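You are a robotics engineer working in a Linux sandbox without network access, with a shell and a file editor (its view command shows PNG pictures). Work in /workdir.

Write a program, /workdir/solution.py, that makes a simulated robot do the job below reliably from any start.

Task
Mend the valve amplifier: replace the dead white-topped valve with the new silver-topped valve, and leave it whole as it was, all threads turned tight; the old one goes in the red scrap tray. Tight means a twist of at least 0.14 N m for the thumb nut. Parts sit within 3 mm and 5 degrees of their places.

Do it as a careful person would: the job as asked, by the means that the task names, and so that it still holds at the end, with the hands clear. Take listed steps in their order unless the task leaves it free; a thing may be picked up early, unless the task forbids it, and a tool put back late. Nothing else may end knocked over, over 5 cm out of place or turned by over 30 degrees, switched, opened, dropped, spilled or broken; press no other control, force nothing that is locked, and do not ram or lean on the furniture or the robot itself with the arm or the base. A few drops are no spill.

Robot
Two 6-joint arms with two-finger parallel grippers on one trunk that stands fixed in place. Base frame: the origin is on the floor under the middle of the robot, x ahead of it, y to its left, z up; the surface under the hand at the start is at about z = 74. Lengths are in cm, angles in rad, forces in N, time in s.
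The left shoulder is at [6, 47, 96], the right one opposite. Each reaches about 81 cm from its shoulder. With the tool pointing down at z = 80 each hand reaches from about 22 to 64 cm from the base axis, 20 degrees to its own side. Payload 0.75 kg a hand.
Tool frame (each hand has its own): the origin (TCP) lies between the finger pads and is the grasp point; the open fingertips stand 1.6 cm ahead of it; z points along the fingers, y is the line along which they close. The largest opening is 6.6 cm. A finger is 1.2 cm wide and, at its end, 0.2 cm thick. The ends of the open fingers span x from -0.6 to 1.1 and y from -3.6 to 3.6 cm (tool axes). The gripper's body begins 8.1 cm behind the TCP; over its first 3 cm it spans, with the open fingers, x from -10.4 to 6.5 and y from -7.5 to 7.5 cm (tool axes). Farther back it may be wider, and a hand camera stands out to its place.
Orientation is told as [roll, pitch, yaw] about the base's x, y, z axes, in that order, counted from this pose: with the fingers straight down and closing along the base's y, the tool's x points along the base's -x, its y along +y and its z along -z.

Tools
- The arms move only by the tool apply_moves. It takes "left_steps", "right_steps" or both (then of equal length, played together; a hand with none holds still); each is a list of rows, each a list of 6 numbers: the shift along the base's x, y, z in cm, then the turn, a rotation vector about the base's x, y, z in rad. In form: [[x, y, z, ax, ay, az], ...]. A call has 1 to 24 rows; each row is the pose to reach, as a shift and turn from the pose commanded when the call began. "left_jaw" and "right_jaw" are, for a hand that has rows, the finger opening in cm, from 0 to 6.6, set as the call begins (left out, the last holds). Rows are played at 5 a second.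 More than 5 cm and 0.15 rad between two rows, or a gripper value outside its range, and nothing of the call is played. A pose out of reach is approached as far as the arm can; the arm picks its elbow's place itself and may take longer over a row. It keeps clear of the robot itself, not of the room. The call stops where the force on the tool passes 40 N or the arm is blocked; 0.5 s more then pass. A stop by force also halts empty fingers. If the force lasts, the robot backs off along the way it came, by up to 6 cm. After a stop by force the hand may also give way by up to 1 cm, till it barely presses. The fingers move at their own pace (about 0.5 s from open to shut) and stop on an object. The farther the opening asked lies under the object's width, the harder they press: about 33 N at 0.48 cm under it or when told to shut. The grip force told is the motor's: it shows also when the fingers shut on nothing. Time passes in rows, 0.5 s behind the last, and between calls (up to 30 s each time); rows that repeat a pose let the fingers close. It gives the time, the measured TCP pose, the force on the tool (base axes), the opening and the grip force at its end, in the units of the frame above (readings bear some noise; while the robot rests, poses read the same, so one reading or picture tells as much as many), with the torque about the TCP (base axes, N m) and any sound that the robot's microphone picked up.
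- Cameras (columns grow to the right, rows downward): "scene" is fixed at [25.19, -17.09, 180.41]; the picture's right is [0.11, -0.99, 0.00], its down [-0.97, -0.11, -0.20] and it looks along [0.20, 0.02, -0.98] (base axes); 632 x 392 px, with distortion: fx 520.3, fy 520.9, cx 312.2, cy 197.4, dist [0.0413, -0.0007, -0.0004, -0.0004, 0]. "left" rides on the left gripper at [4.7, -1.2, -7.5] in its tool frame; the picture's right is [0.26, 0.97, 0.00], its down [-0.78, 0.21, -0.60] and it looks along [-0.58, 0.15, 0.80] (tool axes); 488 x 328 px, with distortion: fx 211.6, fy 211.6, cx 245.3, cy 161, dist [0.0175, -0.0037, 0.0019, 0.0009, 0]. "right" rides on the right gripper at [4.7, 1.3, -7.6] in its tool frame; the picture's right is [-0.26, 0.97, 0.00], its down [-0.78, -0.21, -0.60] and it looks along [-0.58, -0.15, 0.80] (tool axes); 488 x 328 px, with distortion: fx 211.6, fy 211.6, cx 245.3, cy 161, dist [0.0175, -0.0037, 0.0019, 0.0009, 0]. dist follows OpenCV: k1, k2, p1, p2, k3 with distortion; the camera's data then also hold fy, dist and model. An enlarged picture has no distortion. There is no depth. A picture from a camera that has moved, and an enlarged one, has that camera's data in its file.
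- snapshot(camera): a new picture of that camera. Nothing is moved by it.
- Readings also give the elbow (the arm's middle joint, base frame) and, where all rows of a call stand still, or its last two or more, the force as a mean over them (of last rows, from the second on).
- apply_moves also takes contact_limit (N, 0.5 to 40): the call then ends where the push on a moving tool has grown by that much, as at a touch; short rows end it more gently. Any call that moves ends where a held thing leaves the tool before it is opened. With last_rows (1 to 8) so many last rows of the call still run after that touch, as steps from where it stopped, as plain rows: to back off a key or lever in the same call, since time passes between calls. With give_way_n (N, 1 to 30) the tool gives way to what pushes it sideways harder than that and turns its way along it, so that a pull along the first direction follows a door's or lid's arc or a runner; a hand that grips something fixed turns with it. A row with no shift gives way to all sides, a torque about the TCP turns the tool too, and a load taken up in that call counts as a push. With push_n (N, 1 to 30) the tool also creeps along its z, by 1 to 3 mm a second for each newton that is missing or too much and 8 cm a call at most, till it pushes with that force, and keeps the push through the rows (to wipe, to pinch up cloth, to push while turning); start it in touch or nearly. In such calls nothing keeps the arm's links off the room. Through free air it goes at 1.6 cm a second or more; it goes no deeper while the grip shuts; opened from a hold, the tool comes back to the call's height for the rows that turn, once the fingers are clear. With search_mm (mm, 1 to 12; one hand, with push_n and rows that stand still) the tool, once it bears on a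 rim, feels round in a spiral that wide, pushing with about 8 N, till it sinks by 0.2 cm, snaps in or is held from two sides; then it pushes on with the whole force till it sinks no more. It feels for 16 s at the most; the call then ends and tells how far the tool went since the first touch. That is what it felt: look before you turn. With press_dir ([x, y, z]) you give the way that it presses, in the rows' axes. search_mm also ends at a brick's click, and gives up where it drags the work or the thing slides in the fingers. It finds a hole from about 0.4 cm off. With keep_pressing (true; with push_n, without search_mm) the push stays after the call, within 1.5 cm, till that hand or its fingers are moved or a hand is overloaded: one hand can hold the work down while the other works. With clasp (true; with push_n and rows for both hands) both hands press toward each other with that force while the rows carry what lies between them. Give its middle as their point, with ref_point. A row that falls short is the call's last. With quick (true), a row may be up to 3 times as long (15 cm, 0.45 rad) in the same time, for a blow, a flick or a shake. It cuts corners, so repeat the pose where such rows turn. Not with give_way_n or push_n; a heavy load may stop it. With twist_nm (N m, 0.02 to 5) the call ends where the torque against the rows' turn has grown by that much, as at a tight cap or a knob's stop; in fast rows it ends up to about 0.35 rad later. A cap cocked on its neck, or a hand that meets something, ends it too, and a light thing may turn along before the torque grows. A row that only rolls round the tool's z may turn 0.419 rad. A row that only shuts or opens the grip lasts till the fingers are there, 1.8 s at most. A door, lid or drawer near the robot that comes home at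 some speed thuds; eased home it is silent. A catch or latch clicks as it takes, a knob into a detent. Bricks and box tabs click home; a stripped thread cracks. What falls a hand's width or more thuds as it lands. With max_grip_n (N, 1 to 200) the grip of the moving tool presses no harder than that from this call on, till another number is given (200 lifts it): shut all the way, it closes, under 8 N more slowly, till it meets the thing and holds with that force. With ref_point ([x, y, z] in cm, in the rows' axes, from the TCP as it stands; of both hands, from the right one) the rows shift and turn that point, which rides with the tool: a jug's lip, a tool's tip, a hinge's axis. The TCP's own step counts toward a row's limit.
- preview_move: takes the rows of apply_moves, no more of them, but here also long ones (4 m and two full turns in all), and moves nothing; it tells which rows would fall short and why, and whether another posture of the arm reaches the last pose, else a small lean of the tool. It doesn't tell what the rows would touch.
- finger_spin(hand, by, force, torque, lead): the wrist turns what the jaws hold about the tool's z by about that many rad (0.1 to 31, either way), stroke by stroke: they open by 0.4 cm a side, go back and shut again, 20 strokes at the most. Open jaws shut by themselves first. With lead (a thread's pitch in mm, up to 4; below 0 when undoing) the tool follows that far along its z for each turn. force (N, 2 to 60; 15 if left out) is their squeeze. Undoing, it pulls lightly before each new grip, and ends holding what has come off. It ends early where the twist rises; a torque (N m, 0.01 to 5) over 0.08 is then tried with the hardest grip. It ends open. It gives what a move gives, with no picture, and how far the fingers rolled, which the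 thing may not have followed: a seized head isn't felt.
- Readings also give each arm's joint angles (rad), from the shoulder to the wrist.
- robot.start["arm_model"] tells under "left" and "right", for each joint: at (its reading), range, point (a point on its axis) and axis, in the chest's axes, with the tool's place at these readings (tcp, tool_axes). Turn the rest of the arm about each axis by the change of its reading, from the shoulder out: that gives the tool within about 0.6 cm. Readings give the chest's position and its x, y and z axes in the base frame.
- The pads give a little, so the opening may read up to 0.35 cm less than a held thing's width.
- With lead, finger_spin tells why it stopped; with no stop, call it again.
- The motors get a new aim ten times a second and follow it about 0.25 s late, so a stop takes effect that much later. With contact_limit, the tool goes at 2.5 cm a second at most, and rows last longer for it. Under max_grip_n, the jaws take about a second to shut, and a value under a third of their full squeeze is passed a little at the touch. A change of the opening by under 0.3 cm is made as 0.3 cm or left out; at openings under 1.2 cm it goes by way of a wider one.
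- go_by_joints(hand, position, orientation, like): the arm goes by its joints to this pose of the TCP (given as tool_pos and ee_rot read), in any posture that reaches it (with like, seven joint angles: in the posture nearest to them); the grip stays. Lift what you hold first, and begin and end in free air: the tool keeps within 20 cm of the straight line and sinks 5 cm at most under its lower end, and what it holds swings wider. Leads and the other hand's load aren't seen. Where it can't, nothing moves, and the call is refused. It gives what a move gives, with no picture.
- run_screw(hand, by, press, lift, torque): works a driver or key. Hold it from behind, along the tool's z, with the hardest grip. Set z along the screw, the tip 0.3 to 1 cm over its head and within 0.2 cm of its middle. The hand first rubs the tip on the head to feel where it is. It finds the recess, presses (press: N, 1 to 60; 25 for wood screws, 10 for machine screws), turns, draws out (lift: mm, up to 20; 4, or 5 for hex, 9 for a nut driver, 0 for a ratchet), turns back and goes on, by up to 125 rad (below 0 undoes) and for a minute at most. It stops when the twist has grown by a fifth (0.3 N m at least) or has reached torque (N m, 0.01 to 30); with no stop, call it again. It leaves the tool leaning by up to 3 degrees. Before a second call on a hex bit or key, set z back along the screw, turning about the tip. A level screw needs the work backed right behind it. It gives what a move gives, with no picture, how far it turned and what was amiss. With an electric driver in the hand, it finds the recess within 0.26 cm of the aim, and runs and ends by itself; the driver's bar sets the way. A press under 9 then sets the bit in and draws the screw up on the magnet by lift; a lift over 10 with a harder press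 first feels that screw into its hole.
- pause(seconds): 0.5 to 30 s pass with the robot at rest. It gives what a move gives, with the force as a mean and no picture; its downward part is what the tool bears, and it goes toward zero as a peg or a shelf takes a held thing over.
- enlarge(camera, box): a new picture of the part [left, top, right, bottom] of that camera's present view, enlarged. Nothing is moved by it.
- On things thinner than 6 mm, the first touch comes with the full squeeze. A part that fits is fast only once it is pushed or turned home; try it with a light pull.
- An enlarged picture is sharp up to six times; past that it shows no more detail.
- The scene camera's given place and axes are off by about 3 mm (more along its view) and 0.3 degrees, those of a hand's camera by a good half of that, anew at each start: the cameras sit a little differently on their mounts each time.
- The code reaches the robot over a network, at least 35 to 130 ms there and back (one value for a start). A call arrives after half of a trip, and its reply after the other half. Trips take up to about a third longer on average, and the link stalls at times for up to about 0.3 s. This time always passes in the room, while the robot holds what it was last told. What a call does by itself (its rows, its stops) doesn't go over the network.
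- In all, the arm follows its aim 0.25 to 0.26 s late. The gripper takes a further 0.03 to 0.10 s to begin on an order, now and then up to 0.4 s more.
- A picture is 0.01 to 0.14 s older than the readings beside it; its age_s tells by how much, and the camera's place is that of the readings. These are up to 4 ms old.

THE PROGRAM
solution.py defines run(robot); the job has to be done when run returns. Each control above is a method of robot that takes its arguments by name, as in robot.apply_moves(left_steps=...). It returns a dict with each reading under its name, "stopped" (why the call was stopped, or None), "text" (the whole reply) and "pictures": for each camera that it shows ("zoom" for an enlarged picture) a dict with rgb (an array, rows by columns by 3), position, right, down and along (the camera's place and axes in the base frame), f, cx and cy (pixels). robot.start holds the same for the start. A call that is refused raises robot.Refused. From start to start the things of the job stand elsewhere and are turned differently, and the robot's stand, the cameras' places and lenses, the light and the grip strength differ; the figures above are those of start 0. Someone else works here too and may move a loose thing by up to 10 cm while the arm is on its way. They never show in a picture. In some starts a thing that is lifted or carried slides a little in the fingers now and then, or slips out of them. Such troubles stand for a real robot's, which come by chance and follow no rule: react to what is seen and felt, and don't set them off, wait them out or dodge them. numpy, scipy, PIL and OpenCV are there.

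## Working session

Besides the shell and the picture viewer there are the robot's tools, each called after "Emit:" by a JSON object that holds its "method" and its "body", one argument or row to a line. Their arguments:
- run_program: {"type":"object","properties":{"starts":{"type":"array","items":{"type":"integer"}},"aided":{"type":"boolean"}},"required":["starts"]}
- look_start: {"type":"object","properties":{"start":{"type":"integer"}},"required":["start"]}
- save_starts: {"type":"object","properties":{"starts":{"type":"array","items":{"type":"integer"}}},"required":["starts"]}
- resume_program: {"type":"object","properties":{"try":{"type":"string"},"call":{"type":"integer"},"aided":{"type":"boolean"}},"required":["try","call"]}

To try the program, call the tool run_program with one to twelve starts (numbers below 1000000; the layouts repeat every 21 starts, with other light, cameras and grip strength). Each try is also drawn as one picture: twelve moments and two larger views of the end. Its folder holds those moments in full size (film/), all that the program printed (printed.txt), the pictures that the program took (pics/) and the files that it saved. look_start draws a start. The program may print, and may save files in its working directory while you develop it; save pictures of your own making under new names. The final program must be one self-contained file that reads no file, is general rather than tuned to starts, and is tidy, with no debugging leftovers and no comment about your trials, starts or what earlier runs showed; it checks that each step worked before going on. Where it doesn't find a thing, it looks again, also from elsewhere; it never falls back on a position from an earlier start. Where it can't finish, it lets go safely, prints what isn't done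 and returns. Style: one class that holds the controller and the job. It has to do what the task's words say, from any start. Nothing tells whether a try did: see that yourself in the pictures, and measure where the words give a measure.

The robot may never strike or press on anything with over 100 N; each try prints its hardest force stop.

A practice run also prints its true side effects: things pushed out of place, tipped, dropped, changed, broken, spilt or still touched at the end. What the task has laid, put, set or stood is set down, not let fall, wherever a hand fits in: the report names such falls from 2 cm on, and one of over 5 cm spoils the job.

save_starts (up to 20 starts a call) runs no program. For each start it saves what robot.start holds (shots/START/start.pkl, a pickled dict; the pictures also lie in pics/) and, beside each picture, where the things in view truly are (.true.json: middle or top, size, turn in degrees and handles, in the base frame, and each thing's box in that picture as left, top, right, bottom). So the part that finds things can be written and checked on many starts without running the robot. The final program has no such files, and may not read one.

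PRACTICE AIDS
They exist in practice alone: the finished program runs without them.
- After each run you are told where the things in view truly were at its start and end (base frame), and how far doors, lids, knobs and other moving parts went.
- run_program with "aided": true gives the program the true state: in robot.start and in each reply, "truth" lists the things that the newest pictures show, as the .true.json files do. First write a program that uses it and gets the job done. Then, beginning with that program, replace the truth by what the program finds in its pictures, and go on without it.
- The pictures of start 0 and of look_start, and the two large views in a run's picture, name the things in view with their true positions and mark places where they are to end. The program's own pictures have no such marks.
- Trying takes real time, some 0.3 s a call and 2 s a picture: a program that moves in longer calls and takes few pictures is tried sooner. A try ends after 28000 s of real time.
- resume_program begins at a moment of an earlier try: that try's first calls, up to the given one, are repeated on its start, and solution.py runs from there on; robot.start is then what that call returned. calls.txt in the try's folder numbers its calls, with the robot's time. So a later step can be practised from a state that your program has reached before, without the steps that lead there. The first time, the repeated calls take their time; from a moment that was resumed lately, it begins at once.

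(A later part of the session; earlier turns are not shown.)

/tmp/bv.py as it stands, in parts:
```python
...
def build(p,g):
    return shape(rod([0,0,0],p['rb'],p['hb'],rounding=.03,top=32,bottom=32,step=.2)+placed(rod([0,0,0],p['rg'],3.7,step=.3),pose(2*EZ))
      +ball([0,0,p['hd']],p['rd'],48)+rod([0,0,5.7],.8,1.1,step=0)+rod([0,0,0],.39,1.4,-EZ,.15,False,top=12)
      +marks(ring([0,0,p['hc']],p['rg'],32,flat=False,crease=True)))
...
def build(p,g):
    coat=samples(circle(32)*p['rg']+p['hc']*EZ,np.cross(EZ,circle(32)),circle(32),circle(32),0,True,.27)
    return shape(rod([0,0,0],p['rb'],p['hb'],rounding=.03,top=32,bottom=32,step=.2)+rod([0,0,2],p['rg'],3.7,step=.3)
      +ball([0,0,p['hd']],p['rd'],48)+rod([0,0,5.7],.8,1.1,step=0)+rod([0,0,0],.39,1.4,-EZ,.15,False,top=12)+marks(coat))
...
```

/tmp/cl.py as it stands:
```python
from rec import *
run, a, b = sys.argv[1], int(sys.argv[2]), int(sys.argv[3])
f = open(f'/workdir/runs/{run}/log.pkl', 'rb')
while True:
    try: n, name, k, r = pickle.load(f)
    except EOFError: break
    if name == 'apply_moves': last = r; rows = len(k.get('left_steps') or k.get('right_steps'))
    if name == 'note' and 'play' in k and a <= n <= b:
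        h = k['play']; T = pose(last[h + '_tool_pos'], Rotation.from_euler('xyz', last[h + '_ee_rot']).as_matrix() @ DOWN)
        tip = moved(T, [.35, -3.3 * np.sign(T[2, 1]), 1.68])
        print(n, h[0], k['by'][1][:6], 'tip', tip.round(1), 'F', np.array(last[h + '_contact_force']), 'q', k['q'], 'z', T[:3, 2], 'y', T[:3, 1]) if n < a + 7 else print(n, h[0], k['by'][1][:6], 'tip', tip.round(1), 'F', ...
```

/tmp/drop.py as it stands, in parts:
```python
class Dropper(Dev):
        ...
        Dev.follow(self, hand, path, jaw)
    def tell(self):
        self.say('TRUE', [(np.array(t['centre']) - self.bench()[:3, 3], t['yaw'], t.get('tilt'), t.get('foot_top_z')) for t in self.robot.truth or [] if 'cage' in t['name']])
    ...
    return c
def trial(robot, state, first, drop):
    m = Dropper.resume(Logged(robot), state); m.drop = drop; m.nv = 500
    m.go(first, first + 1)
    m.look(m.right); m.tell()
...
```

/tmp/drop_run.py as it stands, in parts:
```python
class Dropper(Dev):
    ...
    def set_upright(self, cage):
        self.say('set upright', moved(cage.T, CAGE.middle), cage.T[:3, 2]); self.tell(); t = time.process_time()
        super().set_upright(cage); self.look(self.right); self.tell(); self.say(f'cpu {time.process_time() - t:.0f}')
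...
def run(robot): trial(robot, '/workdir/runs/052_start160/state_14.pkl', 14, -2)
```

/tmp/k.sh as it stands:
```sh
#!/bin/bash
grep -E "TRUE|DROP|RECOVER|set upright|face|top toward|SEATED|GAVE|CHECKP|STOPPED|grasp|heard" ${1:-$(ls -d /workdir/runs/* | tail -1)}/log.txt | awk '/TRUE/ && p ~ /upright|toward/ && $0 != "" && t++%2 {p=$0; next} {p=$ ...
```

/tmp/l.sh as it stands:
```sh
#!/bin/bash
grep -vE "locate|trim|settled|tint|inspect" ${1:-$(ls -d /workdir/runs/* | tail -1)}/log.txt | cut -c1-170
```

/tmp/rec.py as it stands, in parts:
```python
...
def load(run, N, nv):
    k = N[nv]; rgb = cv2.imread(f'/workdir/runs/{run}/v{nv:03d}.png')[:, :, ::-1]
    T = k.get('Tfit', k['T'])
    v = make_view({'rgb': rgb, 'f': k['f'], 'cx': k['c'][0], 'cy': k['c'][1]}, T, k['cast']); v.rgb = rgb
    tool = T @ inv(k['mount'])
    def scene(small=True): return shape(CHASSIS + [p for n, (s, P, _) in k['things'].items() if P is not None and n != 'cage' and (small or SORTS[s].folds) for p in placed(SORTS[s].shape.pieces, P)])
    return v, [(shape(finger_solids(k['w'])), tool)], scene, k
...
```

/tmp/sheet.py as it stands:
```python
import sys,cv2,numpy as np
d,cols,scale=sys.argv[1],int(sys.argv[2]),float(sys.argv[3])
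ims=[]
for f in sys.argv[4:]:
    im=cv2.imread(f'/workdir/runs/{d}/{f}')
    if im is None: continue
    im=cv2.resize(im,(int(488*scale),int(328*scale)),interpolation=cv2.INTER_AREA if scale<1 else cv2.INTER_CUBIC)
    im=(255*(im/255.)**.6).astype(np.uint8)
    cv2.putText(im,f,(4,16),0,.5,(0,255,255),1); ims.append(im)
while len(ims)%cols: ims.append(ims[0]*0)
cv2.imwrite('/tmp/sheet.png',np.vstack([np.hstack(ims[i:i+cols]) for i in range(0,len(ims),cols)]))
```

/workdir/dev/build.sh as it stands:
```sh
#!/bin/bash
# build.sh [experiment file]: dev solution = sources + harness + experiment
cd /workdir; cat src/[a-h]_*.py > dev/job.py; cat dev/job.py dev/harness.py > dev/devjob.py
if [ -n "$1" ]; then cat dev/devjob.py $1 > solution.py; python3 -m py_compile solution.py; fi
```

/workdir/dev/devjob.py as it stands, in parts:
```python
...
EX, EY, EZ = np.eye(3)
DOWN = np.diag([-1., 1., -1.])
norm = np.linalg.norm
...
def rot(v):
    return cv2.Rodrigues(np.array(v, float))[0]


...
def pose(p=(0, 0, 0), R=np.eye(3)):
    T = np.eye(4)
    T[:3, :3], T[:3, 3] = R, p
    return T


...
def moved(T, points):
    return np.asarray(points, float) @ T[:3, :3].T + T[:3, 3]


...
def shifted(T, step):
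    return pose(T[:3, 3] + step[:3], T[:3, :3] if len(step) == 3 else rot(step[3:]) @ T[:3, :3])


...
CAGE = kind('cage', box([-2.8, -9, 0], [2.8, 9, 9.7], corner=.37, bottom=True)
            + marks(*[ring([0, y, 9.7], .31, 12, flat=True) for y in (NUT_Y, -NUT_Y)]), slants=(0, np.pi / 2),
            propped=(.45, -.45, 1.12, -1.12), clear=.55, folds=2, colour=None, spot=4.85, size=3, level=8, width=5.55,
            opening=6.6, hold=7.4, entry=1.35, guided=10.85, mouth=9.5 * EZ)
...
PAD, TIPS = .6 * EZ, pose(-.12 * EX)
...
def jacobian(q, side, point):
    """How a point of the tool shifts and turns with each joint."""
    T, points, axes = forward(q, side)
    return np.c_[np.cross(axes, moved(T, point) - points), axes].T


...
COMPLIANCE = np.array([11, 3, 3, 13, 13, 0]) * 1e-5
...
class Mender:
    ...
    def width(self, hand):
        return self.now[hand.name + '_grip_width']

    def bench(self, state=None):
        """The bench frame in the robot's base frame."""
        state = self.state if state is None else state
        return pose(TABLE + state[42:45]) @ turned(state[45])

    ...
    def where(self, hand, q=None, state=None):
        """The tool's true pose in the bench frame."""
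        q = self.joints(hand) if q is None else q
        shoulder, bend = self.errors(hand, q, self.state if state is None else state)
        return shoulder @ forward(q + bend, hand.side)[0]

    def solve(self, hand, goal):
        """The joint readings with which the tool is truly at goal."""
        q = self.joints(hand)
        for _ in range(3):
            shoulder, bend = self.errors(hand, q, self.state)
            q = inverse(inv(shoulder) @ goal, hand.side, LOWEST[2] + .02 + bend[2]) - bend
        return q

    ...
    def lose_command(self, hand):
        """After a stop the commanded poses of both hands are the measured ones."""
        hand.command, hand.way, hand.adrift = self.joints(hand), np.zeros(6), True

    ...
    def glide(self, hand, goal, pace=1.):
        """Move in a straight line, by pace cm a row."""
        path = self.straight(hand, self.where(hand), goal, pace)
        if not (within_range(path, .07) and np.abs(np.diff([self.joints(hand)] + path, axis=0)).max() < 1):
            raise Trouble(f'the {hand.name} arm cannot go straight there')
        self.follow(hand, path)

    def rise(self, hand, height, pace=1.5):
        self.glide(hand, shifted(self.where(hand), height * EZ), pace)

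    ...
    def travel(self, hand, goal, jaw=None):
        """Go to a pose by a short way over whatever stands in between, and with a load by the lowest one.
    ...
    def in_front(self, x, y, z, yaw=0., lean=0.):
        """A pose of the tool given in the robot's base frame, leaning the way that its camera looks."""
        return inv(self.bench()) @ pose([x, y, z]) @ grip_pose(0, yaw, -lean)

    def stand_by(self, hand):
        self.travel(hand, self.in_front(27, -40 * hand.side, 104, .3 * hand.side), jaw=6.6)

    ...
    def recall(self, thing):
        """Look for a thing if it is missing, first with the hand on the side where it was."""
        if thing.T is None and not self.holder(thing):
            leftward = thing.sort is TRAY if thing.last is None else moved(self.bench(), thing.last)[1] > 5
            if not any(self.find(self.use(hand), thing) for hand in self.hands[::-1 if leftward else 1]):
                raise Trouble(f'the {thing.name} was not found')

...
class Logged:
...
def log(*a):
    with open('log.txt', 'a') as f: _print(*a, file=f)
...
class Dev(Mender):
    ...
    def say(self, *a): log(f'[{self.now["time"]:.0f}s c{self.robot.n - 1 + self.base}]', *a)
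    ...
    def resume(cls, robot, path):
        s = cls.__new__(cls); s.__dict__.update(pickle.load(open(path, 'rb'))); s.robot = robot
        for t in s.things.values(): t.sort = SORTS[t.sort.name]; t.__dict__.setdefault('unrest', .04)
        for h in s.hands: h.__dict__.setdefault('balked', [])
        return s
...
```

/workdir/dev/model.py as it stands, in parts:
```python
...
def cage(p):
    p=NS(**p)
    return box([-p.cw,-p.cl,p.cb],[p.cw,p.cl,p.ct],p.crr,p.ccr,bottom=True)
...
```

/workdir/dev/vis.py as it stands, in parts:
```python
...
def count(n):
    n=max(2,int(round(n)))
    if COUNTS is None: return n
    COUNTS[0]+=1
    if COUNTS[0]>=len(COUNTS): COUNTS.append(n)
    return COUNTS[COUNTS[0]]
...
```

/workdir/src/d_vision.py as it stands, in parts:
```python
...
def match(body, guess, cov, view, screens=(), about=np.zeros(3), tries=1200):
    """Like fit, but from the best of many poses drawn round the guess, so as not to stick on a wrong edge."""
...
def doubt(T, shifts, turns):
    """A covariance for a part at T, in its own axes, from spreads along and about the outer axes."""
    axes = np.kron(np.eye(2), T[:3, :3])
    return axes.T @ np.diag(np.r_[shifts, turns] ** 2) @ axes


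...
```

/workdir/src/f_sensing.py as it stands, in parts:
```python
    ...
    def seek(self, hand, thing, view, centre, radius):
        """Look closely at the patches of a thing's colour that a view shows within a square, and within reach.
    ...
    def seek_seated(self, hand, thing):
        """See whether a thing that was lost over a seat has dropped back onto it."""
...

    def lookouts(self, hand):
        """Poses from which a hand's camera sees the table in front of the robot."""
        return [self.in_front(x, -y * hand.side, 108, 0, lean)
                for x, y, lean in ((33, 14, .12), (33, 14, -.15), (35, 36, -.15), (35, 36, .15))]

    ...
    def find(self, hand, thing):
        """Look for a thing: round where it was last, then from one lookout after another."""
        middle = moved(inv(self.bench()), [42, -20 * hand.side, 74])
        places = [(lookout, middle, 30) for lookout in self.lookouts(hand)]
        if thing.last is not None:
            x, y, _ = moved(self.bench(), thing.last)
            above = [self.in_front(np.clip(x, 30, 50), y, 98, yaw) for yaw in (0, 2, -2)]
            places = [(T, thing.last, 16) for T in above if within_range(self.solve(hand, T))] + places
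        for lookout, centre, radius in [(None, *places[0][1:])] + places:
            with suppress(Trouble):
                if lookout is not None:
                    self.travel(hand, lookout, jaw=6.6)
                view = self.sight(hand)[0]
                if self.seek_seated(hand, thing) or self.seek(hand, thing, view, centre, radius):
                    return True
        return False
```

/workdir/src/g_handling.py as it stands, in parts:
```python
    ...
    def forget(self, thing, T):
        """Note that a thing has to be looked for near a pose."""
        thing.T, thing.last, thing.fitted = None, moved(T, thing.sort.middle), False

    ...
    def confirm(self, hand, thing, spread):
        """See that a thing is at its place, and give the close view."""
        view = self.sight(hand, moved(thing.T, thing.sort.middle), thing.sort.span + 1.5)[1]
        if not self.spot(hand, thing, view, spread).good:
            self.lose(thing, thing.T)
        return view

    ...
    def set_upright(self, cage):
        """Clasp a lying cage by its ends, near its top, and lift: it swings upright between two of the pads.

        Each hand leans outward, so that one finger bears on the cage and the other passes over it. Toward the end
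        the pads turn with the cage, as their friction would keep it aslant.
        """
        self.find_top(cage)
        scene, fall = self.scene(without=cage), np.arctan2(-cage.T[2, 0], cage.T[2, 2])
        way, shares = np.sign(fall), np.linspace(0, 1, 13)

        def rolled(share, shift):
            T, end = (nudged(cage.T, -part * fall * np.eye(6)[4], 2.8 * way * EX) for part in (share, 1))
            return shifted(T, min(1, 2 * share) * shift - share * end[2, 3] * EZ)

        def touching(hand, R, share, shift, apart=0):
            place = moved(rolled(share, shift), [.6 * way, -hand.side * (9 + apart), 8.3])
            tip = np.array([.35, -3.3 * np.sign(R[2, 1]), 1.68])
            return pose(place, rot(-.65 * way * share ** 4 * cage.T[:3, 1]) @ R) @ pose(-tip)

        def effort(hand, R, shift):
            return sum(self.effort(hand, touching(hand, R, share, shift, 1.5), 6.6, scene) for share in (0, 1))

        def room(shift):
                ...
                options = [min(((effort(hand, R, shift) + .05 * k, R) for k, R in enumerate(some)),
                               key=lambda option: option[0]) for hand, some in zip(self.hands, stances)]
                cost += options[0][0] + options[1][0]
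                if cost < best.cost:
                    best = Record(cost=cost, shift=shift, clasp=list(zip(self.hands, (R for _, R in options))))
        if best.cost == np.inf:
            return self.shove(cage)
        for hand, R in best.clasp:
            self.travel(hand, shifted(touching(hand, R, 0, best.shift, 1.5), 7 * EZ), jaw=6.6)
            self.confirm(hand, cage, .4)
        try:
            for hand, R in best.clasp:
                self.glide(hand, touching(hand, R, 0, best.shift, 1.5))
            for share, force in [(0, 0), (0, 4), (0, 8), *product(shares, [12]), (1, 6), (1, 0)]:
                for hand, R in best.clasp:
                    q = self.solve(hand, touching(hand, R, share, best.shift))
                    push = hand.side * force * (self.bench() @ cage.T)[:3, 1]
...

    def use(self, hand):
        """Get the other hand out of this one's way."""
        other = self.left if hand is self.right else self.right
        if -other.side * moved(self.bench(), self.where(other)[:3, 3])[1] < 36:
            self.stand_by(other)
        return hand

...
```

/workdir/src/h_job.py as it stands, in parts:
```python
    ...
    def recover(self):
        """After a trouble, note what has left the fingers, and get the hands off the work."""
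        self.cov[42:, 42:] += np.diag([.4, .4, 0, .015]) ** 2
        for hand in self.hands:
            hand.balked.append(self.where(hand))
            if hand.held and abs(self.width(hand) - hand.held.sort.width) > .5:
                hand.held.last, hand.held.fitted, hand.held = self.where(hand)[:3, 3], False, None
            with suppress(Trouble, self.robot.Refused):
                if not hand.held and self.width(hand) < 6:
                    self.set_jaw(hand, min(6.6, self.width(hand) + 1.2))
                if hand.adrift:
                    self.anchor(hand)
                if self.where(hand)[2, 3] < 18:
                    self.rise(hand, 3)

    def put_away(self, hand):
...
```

View /tmp/sheet.png

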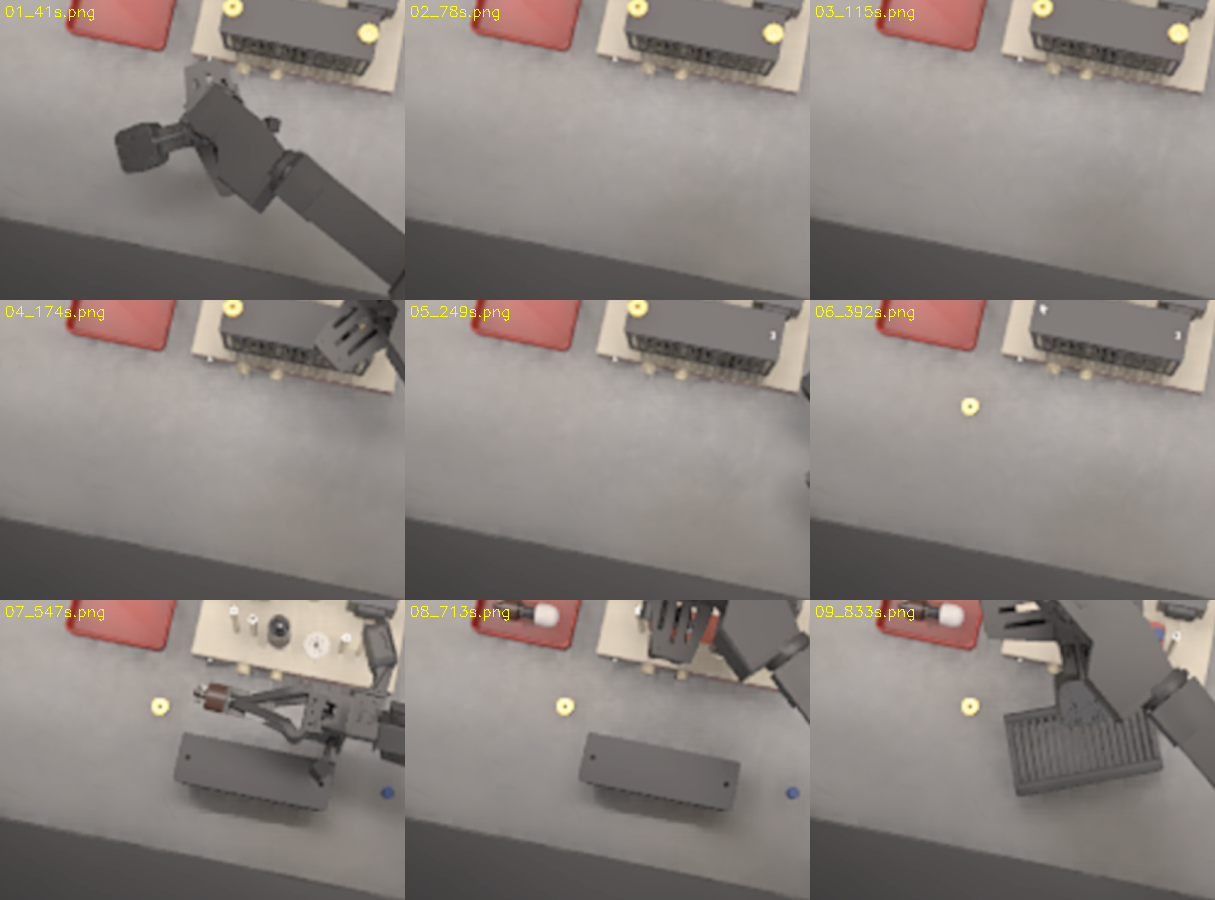

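```bash
cd /workdir && cat >> /tmp/drop.py <<'E'
class Watch(Dropper):
    k = 0
    def follow(self, hand, path, jaw=None):
        super().follow(hand, path, jaw)
        f = sys._getframe(1)
        if f.f_code.co_name == 'set_upright' and hand is self.left:
            self.k += 1
            if self.k % 2 == 0:
                r = self.robot.snapshot(camera='scene'); t = [t for t in r['truth'] if 'cage' in t['name']]
                cv2.imwrite(f'c{self.k:02d}.png', r['pictures']['scene']['rgb'][:, :, ::-1])
                log(f'  share {f.f_locals["share"]:.2f} {f.f_locals["force"]}', [(np.array(t['centre']) - self.bench()[:3, 3], t['yaw'], t.get('tilt'), t.get('foot_top_z')) for t in t])
def clasp(robot, state, last):
    m = Watch.resume(Logged(robot), state); m.nv = 500; m.now = robot.start
    c = m.things['cage']; c.T, c.fitted, c.last = None, False, np.array(last, float)
    for h in m.hands: h.held = None; m.lose_command(h)
    m.stand_by(m.right)
    m.recall(c); m.set_upright(c)
E
cat > /tmp/c.sh <<'E'
#!/bin/bash
cp /tmp/drop.py /tmp/drop_run.py
echo "def run(robot): clasp(robot, '/workdir/runs/$1/state_14.pkl', $2)" >> /tmp/drop_run.py
bash /workdir/dev/build.sh /tmp/drop_run.py
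E
bash /tmp/c.sh 052_start159 "(-12,0,3)"; cd /tmp; for r in 082_start164 083_start164 087_start164; do python3 cl.py $r 0 400 | grep -B1 -A1 -m1 "xxx"; grep -E "top toward" /workdir/runs/$r/log.txt; python3 - <<E
from rec import *
f = open('/workdir/runs/$r/log.pkl', 'rb'); c=0
while True:
    try: n, name, k, r = pickle.load(f)
    except EOFError: break
    if name == 'apply_moves': last = r
    if name == 'note' and 'play' in k and k['by'][2][:6] == 'set_up':
        c += 1
        if c % 38 in (3, 4, 5, 6):
            h = k['play']; T = pose(last[h + '_tool_pos'], Rotation.from_euler('xyz', last[h + '_ee_rot']).as_matrix() @ DOWN); print(n, h, k['by'], T[:3, 0], T[:3, 2])
E
done 2>&1 | head -40
```

```text
[654s c504] top toward [-0.94  0.34 -0.  ]
32 right ['follow', 'follow', 'set_upright'] [-1.   -0.01  0.04] [-0.04  0.62 -0.78]
33 left ['follow', 'follow', 'set_upright'] [-0.93  0.37 -0.01] [-0.23 -0.61 -0.76]
34 right ['follow', 'follow', 'set_upright'] [-1.   -0.    0.05] [-0.04  0.62 -0.78]
35 left ['follow', 'follow', 'set_upright'] [-0.93  0.36 -0.01] [-0.23 -0.62 -0.75]
[654s c504] top toward [-0.93  0.36 -0.  ]
32 right ['follow', 'follow', 'set_upright'] [-1.    0.02  0.04] [-0.02  0.62 -0.79]
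33 left ['follow', 'follow', 'set_upright'] [-0.92  0.39 -0.02] [-0.24 -0.61 -0.76]
34 right ['follow', 'follow', 'set_upright'] [-1.    0.03  0.05] [-0.03  0.62 -0.78]
35 left ['follow', 'follow', 'set_upright'] [-0.92  0.39 -0.02] [-0.24 -0.61 -0.76]
[690s c505] top toward [-0.98 -0.2  -0.  ]
[801s c595] top toward [-0.98  0.2  -0.  ]
34 right ['follow', 'follow', 'set_upright'] [-0.97  0.23  0.03] [ 0.15  0.72 -0.68]
35 left ['follow', 'follow', 'set_upright'] [-0.98  0.22 -0.01] [-0.14 -0.64 -0.75]
36 right ['follow', 'follow', 'set_upright'] [-0.97  0.22  0.03] [ 0.14  0.72 -0.68]
37 left ['follow', 'follow', 'set_upright'] [-0.98  0.21 -0.02] [-0.12 -0.65 -0.75]
125 right ['follow', 'follow', 'set_upright'] [-0.99 -0.14  0.03] [-0.12  0.72 -0.68]
126 left ['follow', 'follow', 'set_upright'] [-0.97  0.23 -0.02] [-0.13 -0.65 -0.75]
127 right ['follow', 'follow', 'set_upright'] [-0.99 -0.14  0.03] [-0.12  0.72 -0.68]
128 left ['follow', 'follow', 'set_upright'] [-0.97  0.23 -0.02] [-0.14 -0.65 -0.75]
```

Emit:
{"method": "resume_program", "body": {
  "try": "088_start159",
  "call": 588,
  "aided": true
}}

```text
start 159: the program ran to its end; ended at 873 s after 71 calls; force stops 0; side effects: none; picture: runs/090_start159/film.png
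truly, at the start (base frame, cm): valve cage middle [45.7, -5.0, 82.6], turned -90.0 degrees; silver-topped valve middle [32.3, 1.4, 75.5], turned -62.0 degrees; thumb nut middle [45.7, 2.8, 88.2], turned -90.0 degrees; thumb nut middle [45.7, -12.8, 88.2], turned -90.0 degrees; dead white-topped valve middle [45.7, -7.4, 81.1], turned -90.0 degrees; amp scrap top [46.0, 18.2, 74.4], turned -90.0 degrees; red scrap tray middle [46.0, 18.2, 75.4], turned -90.0 degrees; amplifier chassis middle [48.0, -5.0, 81.3], turned -90.0 degrees
truly, at the end (base frame, cm): valve retainer middle [45.7, -5.0, 85.1], turned -90.0 degrees; valve cage middle [29.8, -5.2, 76.8], turned -70.0 degrees; silver-topped valve middle [45.7, -2.6, 81.1], turned -90.0 degrees; silver-topped valve middle [45.7, -7.4, 81.1], turned 43.0 degrees; push-on cap middle [45.7, 0.6, 86.1], turned -89.0 degrees; push-on cap middle [45.7, -10.6, 86.1], turned -90.0 degrees; thumb nut middle [34.6, 10.6, 74.7], turned -63.0 degrees; thumb nut middle [34.3, -26.3, 74.7], turned -134.0 degrees; dead white-topped valve middle [45.5, 18.3, 75.9], turned -179.0 degrees; amp scrap top [46.2, 18.2, 74.4], turned -90.0 degrees; amplifier chassis middle [47.9, -5.0, 81.3], turned -90.0 degrees; red scrap tray middle [46.2, 18.2, 75.4], turned -90.0 degrees; amplifier leaflet middle [72.7, -2.4, 87.3], turned -74.0 degrees
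```

```bash
bash /tmp/l.sh | grep -v recognise
```

```text
[806s c578] set upright [-13.19   0.36   2.8 ] [0.93 0.37 0.  ]
[806s c578] TRUE [(array([-12.47,   0.31,   2.8 ]), -69.0, 90, [74.0, 79.6])]
  v505 spot cage 0.85 n157 [-17.58  -1.19   2.9 ] by [0.12 0.23 0.1 ] [ 0.1  0.  -0.2] 
  v505 face n55 mean 97 mod 0.688
[816s c582] top toward [-0.93 -0.36 -0.  ]
[816s c582] TRUE [(array([-12.47,   0.3 ,   2.77]), -69.0, 90, [74.0, 79.6])]
  v507 spot cage 0.73 n157 [-8.53  2.27  2.82] by [ 0.01 -0.06  0.02] [-0.2 -0.1  0.2] 
  v509 spot cage 0.60 n158 [-8.54  2.41  2.89] by [-0.01  0.14  0.09] [ 0.1  0.2 -0.2] 
  share 0.00 4 [(array([-12.37,   0.59,   2.91]), -68.0, 90, [74.0, 79.8])]
  share 0.00 12 [(array([-12.17,   0.49,   3.01]), -69.0, 88, [74.0, 80.0])]
  share 0.17 12 [(array([-13.77,  -0.41,   3.91]), -73.0, 75, [74.0, 81.9])]
  share 0.33 12 [(array([-15.57,  -1.01,   4.91]), -72.0, 63, [74.0, 83.8])]
  share 0.50 12 [(array([-17.27,  -1.31,   5.51]), -71.0, 48, [74.0, 85.0])]
  share 0.67 12 [(array([-15.87,  -0.61,   5.91]), -73.0, 41, [74.0, 85.8])]
  share 0.83 12 [(array([-14.27,   0.19,   5.81]), -73.0, 34, [74.0, 85.5])]
  share 1.00 12 [(array([-12.57,   0.79,   5.61]), -70.0, 36, [74.0, 85.2])]
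  share 1.00 0 [(array([-12.27,   0.69,   5.61]), -70.0, 35, [74.0, 85.2])]
[873s c642] TRUE [(array([-15.27,  -0.41,   2.81]), -70.0, 90, [74.0, 79.6])]
[873s c642] cpu 6
```

```bash
cd /workdir && python3 - <<'E'
def sub(p, a, b):
    s=open(p).read(); assert s.count(a)==1, (p, a, s.count(a)); open(p,'w').write(s.replace(a,b))
G='src/g_handling.py'
sub(G, '''passes over it. Toward the end
        the pads turn with the cage, as their friction would keep it aslant.
''', '''passes over it.
''')
sub(G, """        def touching(hand, R, share, shift, apart=0):
            place = moved(rolled(share, shift), [.6 * way, -hand.side * (9 + apart), 8.3])
            tip = np.array([.35, -3.3 * np.sign(R[2, 1]), 1.68])
            return pose(place, rot(-.65 * way * share ** 4 * cage.T[:3, 1]) @ R) @ pose(-tip)

        def effort(hand, R, shift):
            return sum(self.effort(hand, touching(hand, R, share, shift, 1.5), 6.6, scene) for share in (0, 1))
""", """        def touching(hand, R, T, apart=0):
            tip = np.array([.35, -3.3 * np.sign(R[2, 1]), 1.68])
            return pose(moved(T, [.5 * way, -hand.side * (9 + apart), 8.3]), R) @ pose(-tip)

        def effort(hand, R, shift):
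            return sum(self.effort(hand, touching(hand, R, rolled(share, shift), 1.5), 6.6, scene) for share in (0, 1))
""")
s=open(G).read(); a=s.index("            self.travel(hand, shifted(touching(hand, R, 0, best.shift"); b=s.index("    def use(self, hand):")
s=s[:a]+"""            self.travel(hand, shifted(touching(hand, R, cage.T, 1.5), 7 * EZ), jaw=6.6)
            self.confirm(hand, cage, .4)
        start, end = cage.T, rolled(1, best.shift)
        path = [shifted(rolled(share, best.shift), 2 * share * EZ) for share in shares] + [shifted(end, EZ), end]
        self.forget(cage, end)
        for hand, R in best.clasp:
            self.glide(hand, touching(hand, R, start, 1.5))
        for T, force in [*product([start], (0, 4, 8)), *product(path, [12]), *product([end], (6, 0))]:
            for hand, R in best.clasp:
                q, inward = self.solve(hand, touching(hand, R, T)), hand.side * (self.bench() @ T)[:3, 1]
                self.follow(hand, [q + COMPLIANCE * (force * inward @ jacobian(q, hand.side, PAD)[:3])])
        for hand, R in best.clasp:
            self.glide(hand, touching(hand, R, end, 1.5), .4)
            self.rise(hand, 5)

"""+s[b:]
open(G,'w').write(s)
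sub('/tmp/drop.py', """share {f.f_locals["share"]:.2f} {""", """step {self.k} {""")
E
bash /tmp/c.sh 052_start159 "(-12,0,3)"
```

```text
(no output)
```

Emit:
{"method": "resume_program", "body": {
  "try": "088_start159",
  "call": 588,
  "aided": true
}}

```text
start 159: the program ran to its end; ended at 875 s after 76 calls; force stops 0; side effects: none; picture: runs/091_start159/film.png
truly, at the start (base frame, cm): valve cage middle [45.7, -5.0, 82.6], turned -90.0 degrees; silver-topped valve middle [32.3, 1.4, 75.5], turned -62.0 degrees; thumb nut middle [45.7, 2.8, 88.2], turned -90.0 degrees; thumb nut middle [45.7, -12.8, 88.2], turned -90.0 degrees; dead white-topped valve middle [45.7, -7.4, 81.1], turned -90.0 degrees; amp scrap top [46.0, 18.2, 74.4], turned -90.0 degrees; red scrap tray middle [46.0, 18.2, 75.4], turned -90.0 degrees; amplifier chassis middle [48.0, -5.0, 81.3], turned -90.0 degrees
truly, at the end (base frame, cm): valve retainer middle [45.7, -5.0, 85.1], turned -90.0 degrees; valve cage middle [29.3, -2.2, 78.9], turned -73.0 degrees; silver-topped valve middle [45.7, -2.6, 81.1], turned -90.0 degrees; silver-topped valve middle [45.7, -7.4, 81.1], turned 43.0 degrees; push-on cap middle [45.7, 0.6, 86.1], turned -89.0 degrees; push-on cap middle [45.7, -10.6, 86.1], turned -90.0 degrees; thumb nut middle [34.6, 10.6, 74.7], turned -63.0 degrees; thumb nut middle [34.3, -26.3, 74.7], turned -134.0 degrees; dead white-topped valve middle [45.5, 18.3, 75.9], turned -179.0 degrees; amp scrap top [46.2, 18.2, 74.4], turned -90.0 degrees; amplifier chassis middle [47.9, -5.0, 81.3], turned -90.0 degrees; red scrap tray middle [46.2, 18.2, 75.4], turned -90.0 degrees; amplifier leaflet middle [72.7, -2.4, 87.3], turned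 -74.0 degrees
```

```bash
bash /tmp/l.sh | grep -E "step|TRUE"; bash /tmp/c.sh 057_start164 "(-12,5,3)"
```

```text
[806s c578] TRUE [(array([-12.47,   0.31,   2.8 ]), -69.0, 90, [74.0, 79.6])]
[816s c582] TRUE [(array([-12.47,   0.31,   2.78]), -69.0, 90, [74.0, 79.6])]
  step 2 4 [(array([-12.39,   0.6 ,   2.8 ]), -69.0, 90, [74.0, 79.7])]
  step 4 12 [(array([-12.39,   0.5 ,   2.9 ]), -69.0, 90, [74.0, 79.8])]
  step 6 12 [(array([-14.19,   0.7 ,   4.2 ]), -71.0, 74, [74.0, 82.4])]
  step 8 12 [(array([-15.99,   1.1 ,   5.3 ]), -72.0, 58, [74.0, 84.5])]
  step 10 12 [(array([-17.79,   1.6 ,   5.9 ]), -73.0, 39, [74.0, 85.8])]
  step 12 12 [(array([-18.79,   1.7 ,   5.5 ]), -76.0, 10, [74.0, 85.0])]
  step 14 12 [(array([-17.19,   2.4 ,   6.2 ]), -76.0, 16, [74.3, 86.1])]
  step 16 12 [(array([-15.19,   3.2 ,   6.2 ]), -77.0, 16, [74.4, 86.1])]
  step 18 12 [(array([-14.69,   2.8 ,   5.5 ]), -75.0, 19, [74.0, 85.1])]
  step 20 0 [(array([-15.19,   2.8 ,   5.3 ]), -73.0, 10, [74.0, 84.6])]
[875s c647] TRUE [(array([-15.79,   2.6 ,   4.9 ]), -73.0, 0, [74.0, 83.8])]
```

Emit:
{"method": "resume_program", "body": {
  "try": "086_start164",
  "call": 505,
  "aided": true
}}

```text
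start 164: the program ran to its end; ended at 739 s after 77 calls; force stops 0; side effects: none; picture: runs/092_start164/film.png
truly, at the start (base frame, cm): valve cage middle [45.7, -15.0, 82.6], turned -90.0 degrees; silver-topped valve middle [45.7, -12.6, 81.1], turned -90.0 degrees; silver-topped valve middle [54.9, -38.3, 75.5], turned 155.0 degrees; thumb nut middle [45.7, -7.2, 88.2], turned -90.0 degrees; thumb nut middle [45.7, -22.8, 88.2], turned -90.0 degrees; dead white-topped valve middle [45.7, -17.4, 81.1], turned -90.0 degrees; amp scrap top [46.0, 8.2, 74.4], turned -90.0 degrees; red scrap tray middle [46.0, 8.2, 75.4], turned -90.0 degrees; amplifier chassis middle [47.9, -15.0, 81.3], turned -90.0 degrees
truly, at the end (base frame, cm): valve retainer middle [45.7, -15.0, 85.1], turned -90.0 degrees; valve cage middle [30.7, -6.8, 78.9], turned -82.0 degrees; silver-topped valve middle [45.7, -12.6, 81.1], turned -90.0 degrees; silver-topped valve middle [45.7, -17.4, 81.1], turned -1.0 degrees; push-on cap middle [45.7, -9.4, 86.1], turned -90.0 degrees; push-on cap middle [45.7, -20.6, 86.1], turned -89.0 degrees; thumb nut middle [34.2, -36.0, 74.7], turned -171.0 degrees; dead white-topped valve middle [45.5, 8.0, 75.9], turned 179.0 degrees; amp scrap top [46.0, 8.2, 74.4], turned -90.0 degrees; amplifier chassis middle [47.9, -15.0, 81.3], turned -90.0 degrees; red scrap tray middle [46.0, 8.2, 75.4], turned -90.0 degrees; amplifier leaflet middle [71.8, -2.6, 87.3], turned -75.0 degrees
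```

```bash
bash /tmp/l.sh | grep -E "step|TRUE"; bash /tmp/c.sh 057_start164 "(-8,3,3)"
```

```text
[669s c492] TRUE [(array([-14.03,   7.27,   2.96]), -78.0, 90, [74.0, 79.6])]
[679s c496] TRUE [(array([-14.05,   7.25,   2.93]), -78.0, 90, [74.0, 79.6])]
  step 2 4 [(array([-13.78,   7.16,   3.  ]), -78.0, 90, [74.0, 79.6])]
  step 4 12 [(array([-13.48,   7.16,   3.1 ]), -80.0, 89, [74.0, 79.8])]
  step 6 12 [(array([-15.58,   7.26,   4.4 ]), -84.0, 75, [74.0, 82.4])]
  step 8 12 [(array([-17.38,   7.46,   5.5 ]), -84.0, 58, [74.0, 84.6])]
  step 10 12 [(array([-19.18,   7.86,   6.2 ]), -83.0, 38, [74.0, 86.0])]
  step 12 12 [(array([-20.08,   8.06,   6.  ]), -85.0, 9, [74.0, 85.6])]
  step 14 12 [(array([-17.98,   8.56,   6.7 ]), -85.0, 11, [74.4, 86.7])]
  step 16 12 [(array([-15.88,   8.86,   6.6 ]), -85.0, 10, [74.5, 86.4])]
  step 18 12 [(array([-15.08,   8.86,   5.3 ]), -88.0, 2, [74.0, 84.3])]
  step 20 0 [(array([-15.28,   8.46,   5.1 ]), -82.0, 0, [74.0, 83.8])]
[739s c561] TRUE [(array([-15.28,   8.46,   5.1 ]), -82.0, 0, [74.0, 83.8])]
```

Emit:
{"method": "resume_program", "body": {
  "try": "084_start164",
  "call": 510,
  "aided": true
}}

```text
start 164: the program ran to its end; ended at 734 s after 76 calls; force stops 0; side effects: none; picture: runs/093_start164/film.png
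truly, at the start (base frame, cm): valve cage middle [45.7, -15.0, 82.6], turned -90.0 degrees; silver-topped valve middle [45.7, -12.6, 81.1], turned -90.0 degrees; silver-topped valve middle [54.9, -38.3, 75.5], turned 155.0 degrees; thumb nut middle [45.7, -7.2, 88.2], turned -90.0 degrees; thumb nut middle [45.7, -22.8, 88.2], turned -90.0 degrees; dead white-topped valve middle [45.7, -17.4, 81.1], turned -90.0 degrees; amp scrap top [46.0, 8.2, 74.4], turned -90.0 degrees; red scrap tray middle [46.0, 8.2, 75.4], turned -90.0 degrees; amplifier chassis middle [47.9, -15.0, 81.3], turned -90.0 degrees
truly, at the end (base frame, cm): valve retainer middle [45.7, -15.0, 85.1], turned -90.0 degrees; valve cage middle [32.8, -9.7, 78.9], turned -92.0 degrees; silver-topped valve middle [45.7, -12.6, 81.1], turned -90.0 degrees; silver-topped valve middle [45.7, -17.4, 81.1], turned -1.0 degrees; push-on cap middle [45.7, -9.4, 86.1], turned -90.0 degrees; push-on cap middle [45.7, -20.6, 86.1], turned -89.0 degrees; thumb nut middle [34.3, -30.6, 74.7], turned 173.0 degrees; thumb nut middle [34.2, -36.0, 74.7], turned -171.0 degrees; dead white-topped valve middle [45.5, 8.0, 75.9], turned 179.0 degrees; amp scrap top [46.0, 8.2, 74.4], turned -90.0 degrees; amplifier chassis middle [47.9, -15.0, 81.3], turned -90.0 degrees; red scrap tray middle [46.0, 8.2, 75.4], turned -90.0 degrees; amplifier leaflet middle [71.8, -2.6, 87.3], turned -75.0 degrees
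```

```bash
bash /tmp/l.sh
```

```text
  v501 recognise cage 0.53 [-7.5   2.13  1.25] [-0.43  0.01  0.9 ] n8 1.7s
  v502 recognise cage 0.19 [-17.65  -2.09   2.52] [-0.9   0.03  0.44] n45 2.0s
  v503 recognise cage 0.56 [ 3.78 -5.66  6.36] [-0.9   0.02  0.44] n38 2.1s
  v505 recognise cage 0.71 [-13.04   3.21   2.05] [ 0.9  -0.04  0.43] n89 2.0s
[674s c493] set upright [-8.67  3.03  4.63] [ 0.9  -0.03  0.44]
[674s c493] TRUE [(array([-9.34,  3.27,  4.86]), -93.0, 116, [74.0, 83.4])]
  v507 spot cage 0.70 n159 [-12.83   2.86   2.33] by [ 0.2  -0.34 -0.19] [-0.1 -0.3 -0.8] 
  v507 face n59 mean 150 mod 0.012
[679s c496] top toward [-0.9   0.05 -0.44]
[679s c496] TRUE [(array([-9.34,  3.28,  4.85]), -93.0, 116, [74.0, 83.4])]
  v509 spot cage 0.61 n167 [-4.5   2.64  6.81] by [-0.37  0.22  0.06] [-0.4 -0.1 -0.3] 
  v511 spot cage 0.75 n175 [-4.55  2.69  6.82] by [-0.06  0.06  0.08] [ 0.3 -0.2  0. ] 
  step 2 4 [(array([-9.21,  3.24,  4.84]), -93.0, 116, [74.0, 83.4])]
  step 4 12 [(array([-9.11,  3.24,  4.94]), -94.0, 116, [74.1, 83.5])]
  step 6 12 [(array([-12.51,   4.24,   4.54]), -93.0, 70, [74.0, 82.7])]
  step 8 12 [(array([-16.21,   5.24,   5.54]), -93.0, 48, [74.0, 84.7])]
  step 10 12 [(array([-21.71,   6.34,   5.64]), -92.0, 7, [74.0, 84.9])]
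  step 12 12 [(array([-19.51,   6.24,   6.64]), -91.0, 7, [75.1, 85.9])]
  step 14 12 [(array([-16.81,   6.04,   6.94]), -91.0, 6, [75.4, 86.2])]
  step 16 12 [(array([-13.91,   5.94,   6.24]), -92.0, 6, [74.7, 85.6])]
  step 18 12 [(array([-13.01,   5.84,   5.04]), -93.0, 0, [74.0, 83.8])]
  step 20 0 [(array([-13.31,   5.54,   5.04]), -92.0, 0, [74.0, 83.8])]
[734s c560] TRUE [(array([-13.31,   5.64,   5.04]), -92.0, 0, [74.0, 83.8])]
[734s c560] cpu 6
```

```bash
cd /workdir; bash /tmp/l.sh runs/089_start160 | sed -n 5,52p | cut -c1-125; python3 /tmp/sheet.py 089_start160 4 0.66 v502.png v503.png s505.jpg s506.jpg $(cd runs/089_start160; ls d5[012]*.jpg | sed -n 4,11p)
```

```text
[745s c566] DROP at [-2.04 -0.08 15.8 ]
[746s c568] TRUE [(array([-1.76,  0.27, 17.82]), -90.0, 0, [86.9, 96.8])]
[746s c568] RECOVER <run_path>.Trouble: dropped
  v504 spot cage 0.00 n135 [-0.    0.    4.34] by [-0.  0.  0.] [ 0.  0. -0.] BAD
  v505 recognise cage 0.65 [ 3.13 19.32  0.03] [ 0. -0.  1.] n38 2.3s
[746s c571] plan cage inf 1.0s
[746s c571] plan cage 6.40 0.7s left [ 0.75  1.03  0.71  0.11  1.3  -0.84] -> [-14.   7.   0.] [ 1.11  1.    0.76  0.07  1.24
  v507 spot cage 0.21 n108 [ 2.86 20.06 -0.01] by [-0.27  0.75 -0.01] [ 0.  -0.1  9.5] BAD
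[759s c575] RECOVER <run_path>.Trouble: the cage is not where it was
  v510 recognise cage 0.57 [18.87 21.74  1.48] [0.42 0.1  0.9 ] n90 2.5s
  v511 recognise cage 0.54 [-1.39  3.58  5.71] [-0.    0.9   0.44] n66 1.7s
  v513 recognise cage 0.77 [-4.83 17.37  2.89] [-0.01  0.9   0.44] n41 1.7s
  v515 recognise cage 0.72 [-8.45  1.94  1.16] [ 0.12 -0.42  0.9 ] n37 1.9s
  v516 recognise cage 0.53 [-4.55 18.95  3.15] [-0.01  0.9   0.44] n72 2.1s
  v517 recognise cage 0.54 [-4.53 18.9   3.1 ] [-0.01  0.9   0.44] n69 2.1s
[789s c591] plan cage 0.27 0.0s right [ 0.59  0.4   1.97  0.73  0.58 -0.22] -> [0.  0.  3.8] [ 0.62  0.59  1.41  0.16  1.04 -
  v519 spot cage 0.18 n61 [-8.42  1.91  1.22] by [ 0.03 -0.03 -0.  ] [ 0.   0.  -2.1] BAD
[803s c595] RECOVER <run_path>.Trouble: the cage is not where it was
  v521 recognise cage 0.85 [-15.8  -12.15   2.8 ] [0.86 0.51 0.  ] n69 1.4s
  v522 recognise cage 0.51 [-0.85  9.17  1.64] [-0.43 -0.    0.9 ] n86 1.7s
  v523 recognise cage 0.60 [-1.29  4.42  5.41] [-0.43 -0.01  0.9 ] n118 2.1s
[805s c600] plan cage inf 0.0s
[805s c600] set upright [-11.62  -9.69   2.8 ] [0.86 0.51 0.  ]
[805s c600] TRUE [(array([-11.6 ,  -9.46,   5.54]), -60.0, 160, [74.0, 85.1])]
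  v525 spot cage 0.32 n161 [-15.56 -11.76   2.78] by [ 0.24  0.39 -0.02] [-0.   0.   0.2] BAD
[814s c603] RECOVER <run_path>.Trouble: the cage is not where it was
  v527 recognise cage 0.71 [-14.11 -11.05   0.55] [0.37 0.22 0.9 ] n61 2.3s
[814s c605] plan cage 1.27 0.0s right [ 0.78  0.59  1.64 -0.16  1.4  -1.31] -> [0.  0.  3.8] [ 0.76  0.81  1.03 -0.19  1.5  -
  v529 spot cage 0.38 n146 [-13.14 -10.69   1.15] by [ 0.97  0.36 -0.07] [ 0.3 -0.3  4.4] BAD
[822s c608] RECOVER <run_path>.Trouble: the cage is not where it was
  v531 recognise cage 0.73 [-10.58  -8.82  -0.8 ] [-0. -0.  1.] n139 2.3s
[824s c611] plan cage 0.35 0.1s right [ 0.75  0.36  1.97 -0.17  0.84 -1.22] -> [0.  0.  3.8] [ 0.72  0.73  1.15 -0.09  1.35 -
  v533 spot cage 0.70 n134 [-10.54  -9.21  -0.01] by [ 0.05 -0.39 -0.01] [-0. -0. -0.] 
     STOPPED: stopped in row 3 (right hand): the force on the tool passed its limit at 42 N (the readings are from after the 
[835s c618] RECOVER <run_path>.Trouble: the right arm was stopped (stopped in row 3 (right hand): the force on the tool passe
[838s c621] plan cage 0.40 0.1s right [0.65 0.33 2.01 0.02 0.79 1.71] -> [0.  0.  3.8] [0.67 0.65 1.29 0.02 1.19 2.25]
  v535 spot cage 0.68 n121 [-10.56  -8.78   0.19] by [-0.02  0.43  0.19] [-0.1  0.1  0.4] 
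[859s c638] grasp cage 5.62 [ 2.2  2.5 -0.1]
     STOPPED: stopped in row 8 (right hand): the force on the tool passed its limit at 40 N (the readings are from after the 
[869s c645] RECOVER <run_path>.Trouble: the right arm was stopped (stopped in row 8 (right hand): the force on the tool passe
[871s c647] plan cage 2.85 0.0s right  -> [-10. -35.   0.] [-0.11  0.15  2.3   0.02  0.66  1.47]
[882s c654] release cage off [-0.1   0.01 -0.08] force [-0.7  0.5  7.6]
  v540 spot cage 0.87 n125 [-10.71 -35.02   0.05] by [-0.37 -0.1   0.05] [0.2 0.  0.1] 
  v542 recognise cage 0.65 [-35.03 -36.81   2.13] [0.9  0.04 0.44] n53 1.8s
  v543 recognise cage 0.87 [-10.76 -34.98   0.01] [ 0.   -0.01  1.  ] n123 2.1s
[884s c661] plan cage 0.48 0.1s right [-0.22  0.16  2.31  0.24  0.7  -1.94] -> [0.  0.  3.8] [ 0.62  0.59  1.41  0.16  1.04 -
  v545 spot cage 0.91 n111 [-10.47 -35.31   0.02] by [ 0.29 -0.3   0.02] [-0.1 -0.  -0. ] 
[905s c672] grasp cage 5.56 [-0.5 -0.8  1.1][ WARN:0@0.026] global loadsave.cpp:275 findDecoder imread_('/workdir/runs/089_start160/s506.jpg'): can't open/read file: check file path/integrity
```

View /tmp/sheet.png

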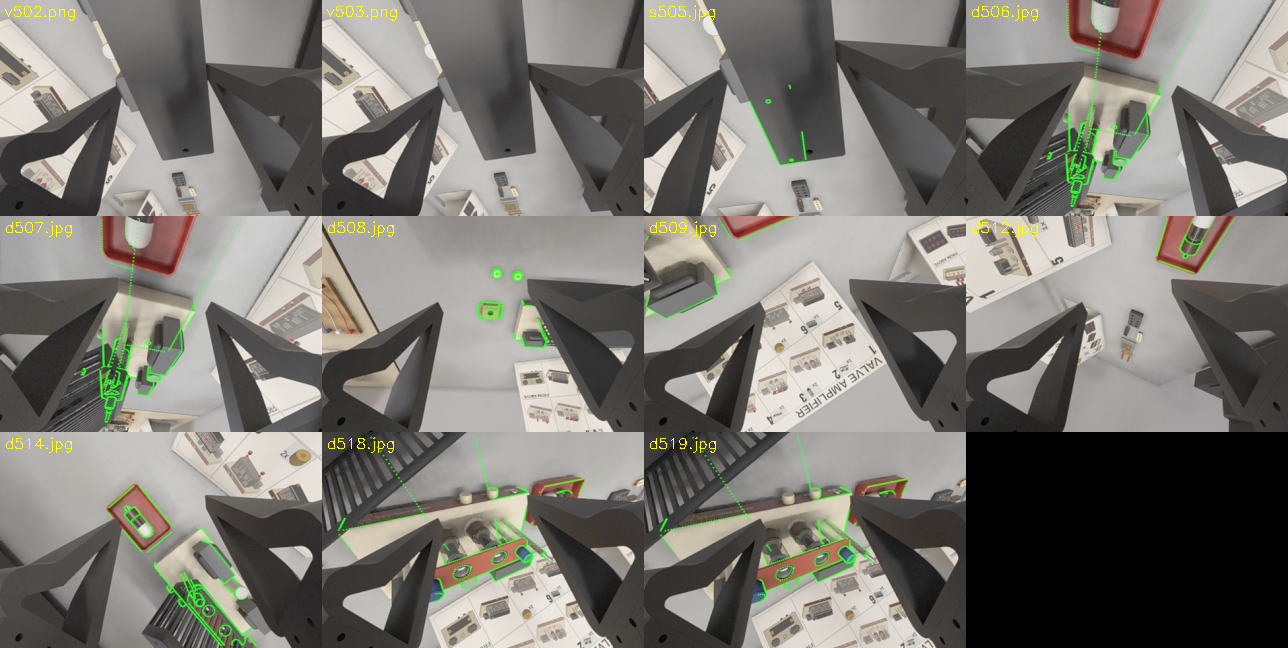

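```bash
cd /workdir && python3 - <<'E'
def sub(p, a, b):
    s=open(p).read(); assert s.count(a)==1, (p, a, s.count(a)); open(p,'w').write(s.replace(a,b))
F='src/f_sensing.py'; H='src/h_job.py'
sub(H, """            if hand.held and abs(self.width(hand) - hand.held.sort.width) > .5:
                hand.held.last, hand.held.fitted, hand.held = self.where(hand)[:3, 3], False, None
""", """            lift = 3 * (self.where(hand)[2, 3] < 18)
            if hand.held and abs(self.width(hand) - hand.held.sort.width) > .5:
                lift = 7 if hand.held.sort is CAGE else lift
                hand.held.last, hand.held.fitted, hand.held = self.where(hand)[:3, 3], False, None
""")
sub(H, """                if self.where(hand)[2, 3] < 18:
                    self.rise(hand, 3)
""", """                if lift:
                    self.rise(hand, lift)
""")
sub(F, """            x, y, _ = moved(self.bench(), thing.last)
            above = [self.in_front(np.clip(x, 30, 50), y, 98, yaw) for yaw in (0, 2, -2)]
""", """            x, y, _ = moved(self.bench(), thing.last)
            above = [self.in_front(np.clip(x, 30, 50), y, 105 if thing.sort is CAGE else 98, yaw) for yaw in (0, 2, -2)]
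""")
sub(F, """    def lookouts(self, hand):""", '''    def seek_perched(self, hand, thing, view):
        """See whether the cage, lost over the amplifier, has stayed standing on what it should cover."""
        if thing.sort is CAGE and thing.last is not None and norm(thing.last[:2]) < 8:
            T, screens = pose(thing.last * [.5, .5, 0] + 12.5 * EZ), self.screens(hand)
            found = match(CAGE.shape, T, doubt(T, [1.5, 1.5, 1], [.1, .2, .1]), view, screens, CAGE.middle, tries=4000)
            if found.score - blemish(CAGE, found.T, pose(), view, screens) > CAGE.clear + .1 and found.support > 60:
                thing.T, thing.unrest = found.T, .4
        return thing.T is not None

    def lookouts(self, hand):''')
sub(F, """                if self.seek_seated(hand, thing) or self.seek(hand, thing, view, centre, radius):
""", """                if (self.seek_seated(hand, thing) or self.seek_perched(hand, thing, view)
                        or self.seek(hand, thing, view, centre, radius)):
""")
s=open('/tmp/drop.py').read()
s=s.replace("    def tell(self):","""    def seek_perched(self, hand, thing, view):
        r = super().seek_perched(hand, thing, view)
        if r: self.say('SEATED perched', moved(thing.T, CAGE.middle), thing.T[:3, 2]); self.tell()
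        return r
    def tell(self):""",1)
s=s.replace("def trial(","""_blemish = blemish
def blemish(*a):
    b = _blemish(*a); f = sys._getframe(1)
    if f.f_code.co_name == 'seek_perched': log(f'  v{a[3].nv} perched? {f.f_locals["found"].score:.2f} n{f.f_locals["found"].support:.0f} blemish {b:.2f}', moved(a[1], CAGE.middle))
    return b
def trial(""",1)
open('/tmp/drop.py','w').write(s)
E
sed -i 's/TRUE|DROP/perched|TRUE|DROP/' /tmp/k.sh; awk 'length>120 {print FILENAME": "FNR}' src/*.py; bash /tmp/d.sh 052_start160 14 -2
```

```text
(no output)
```

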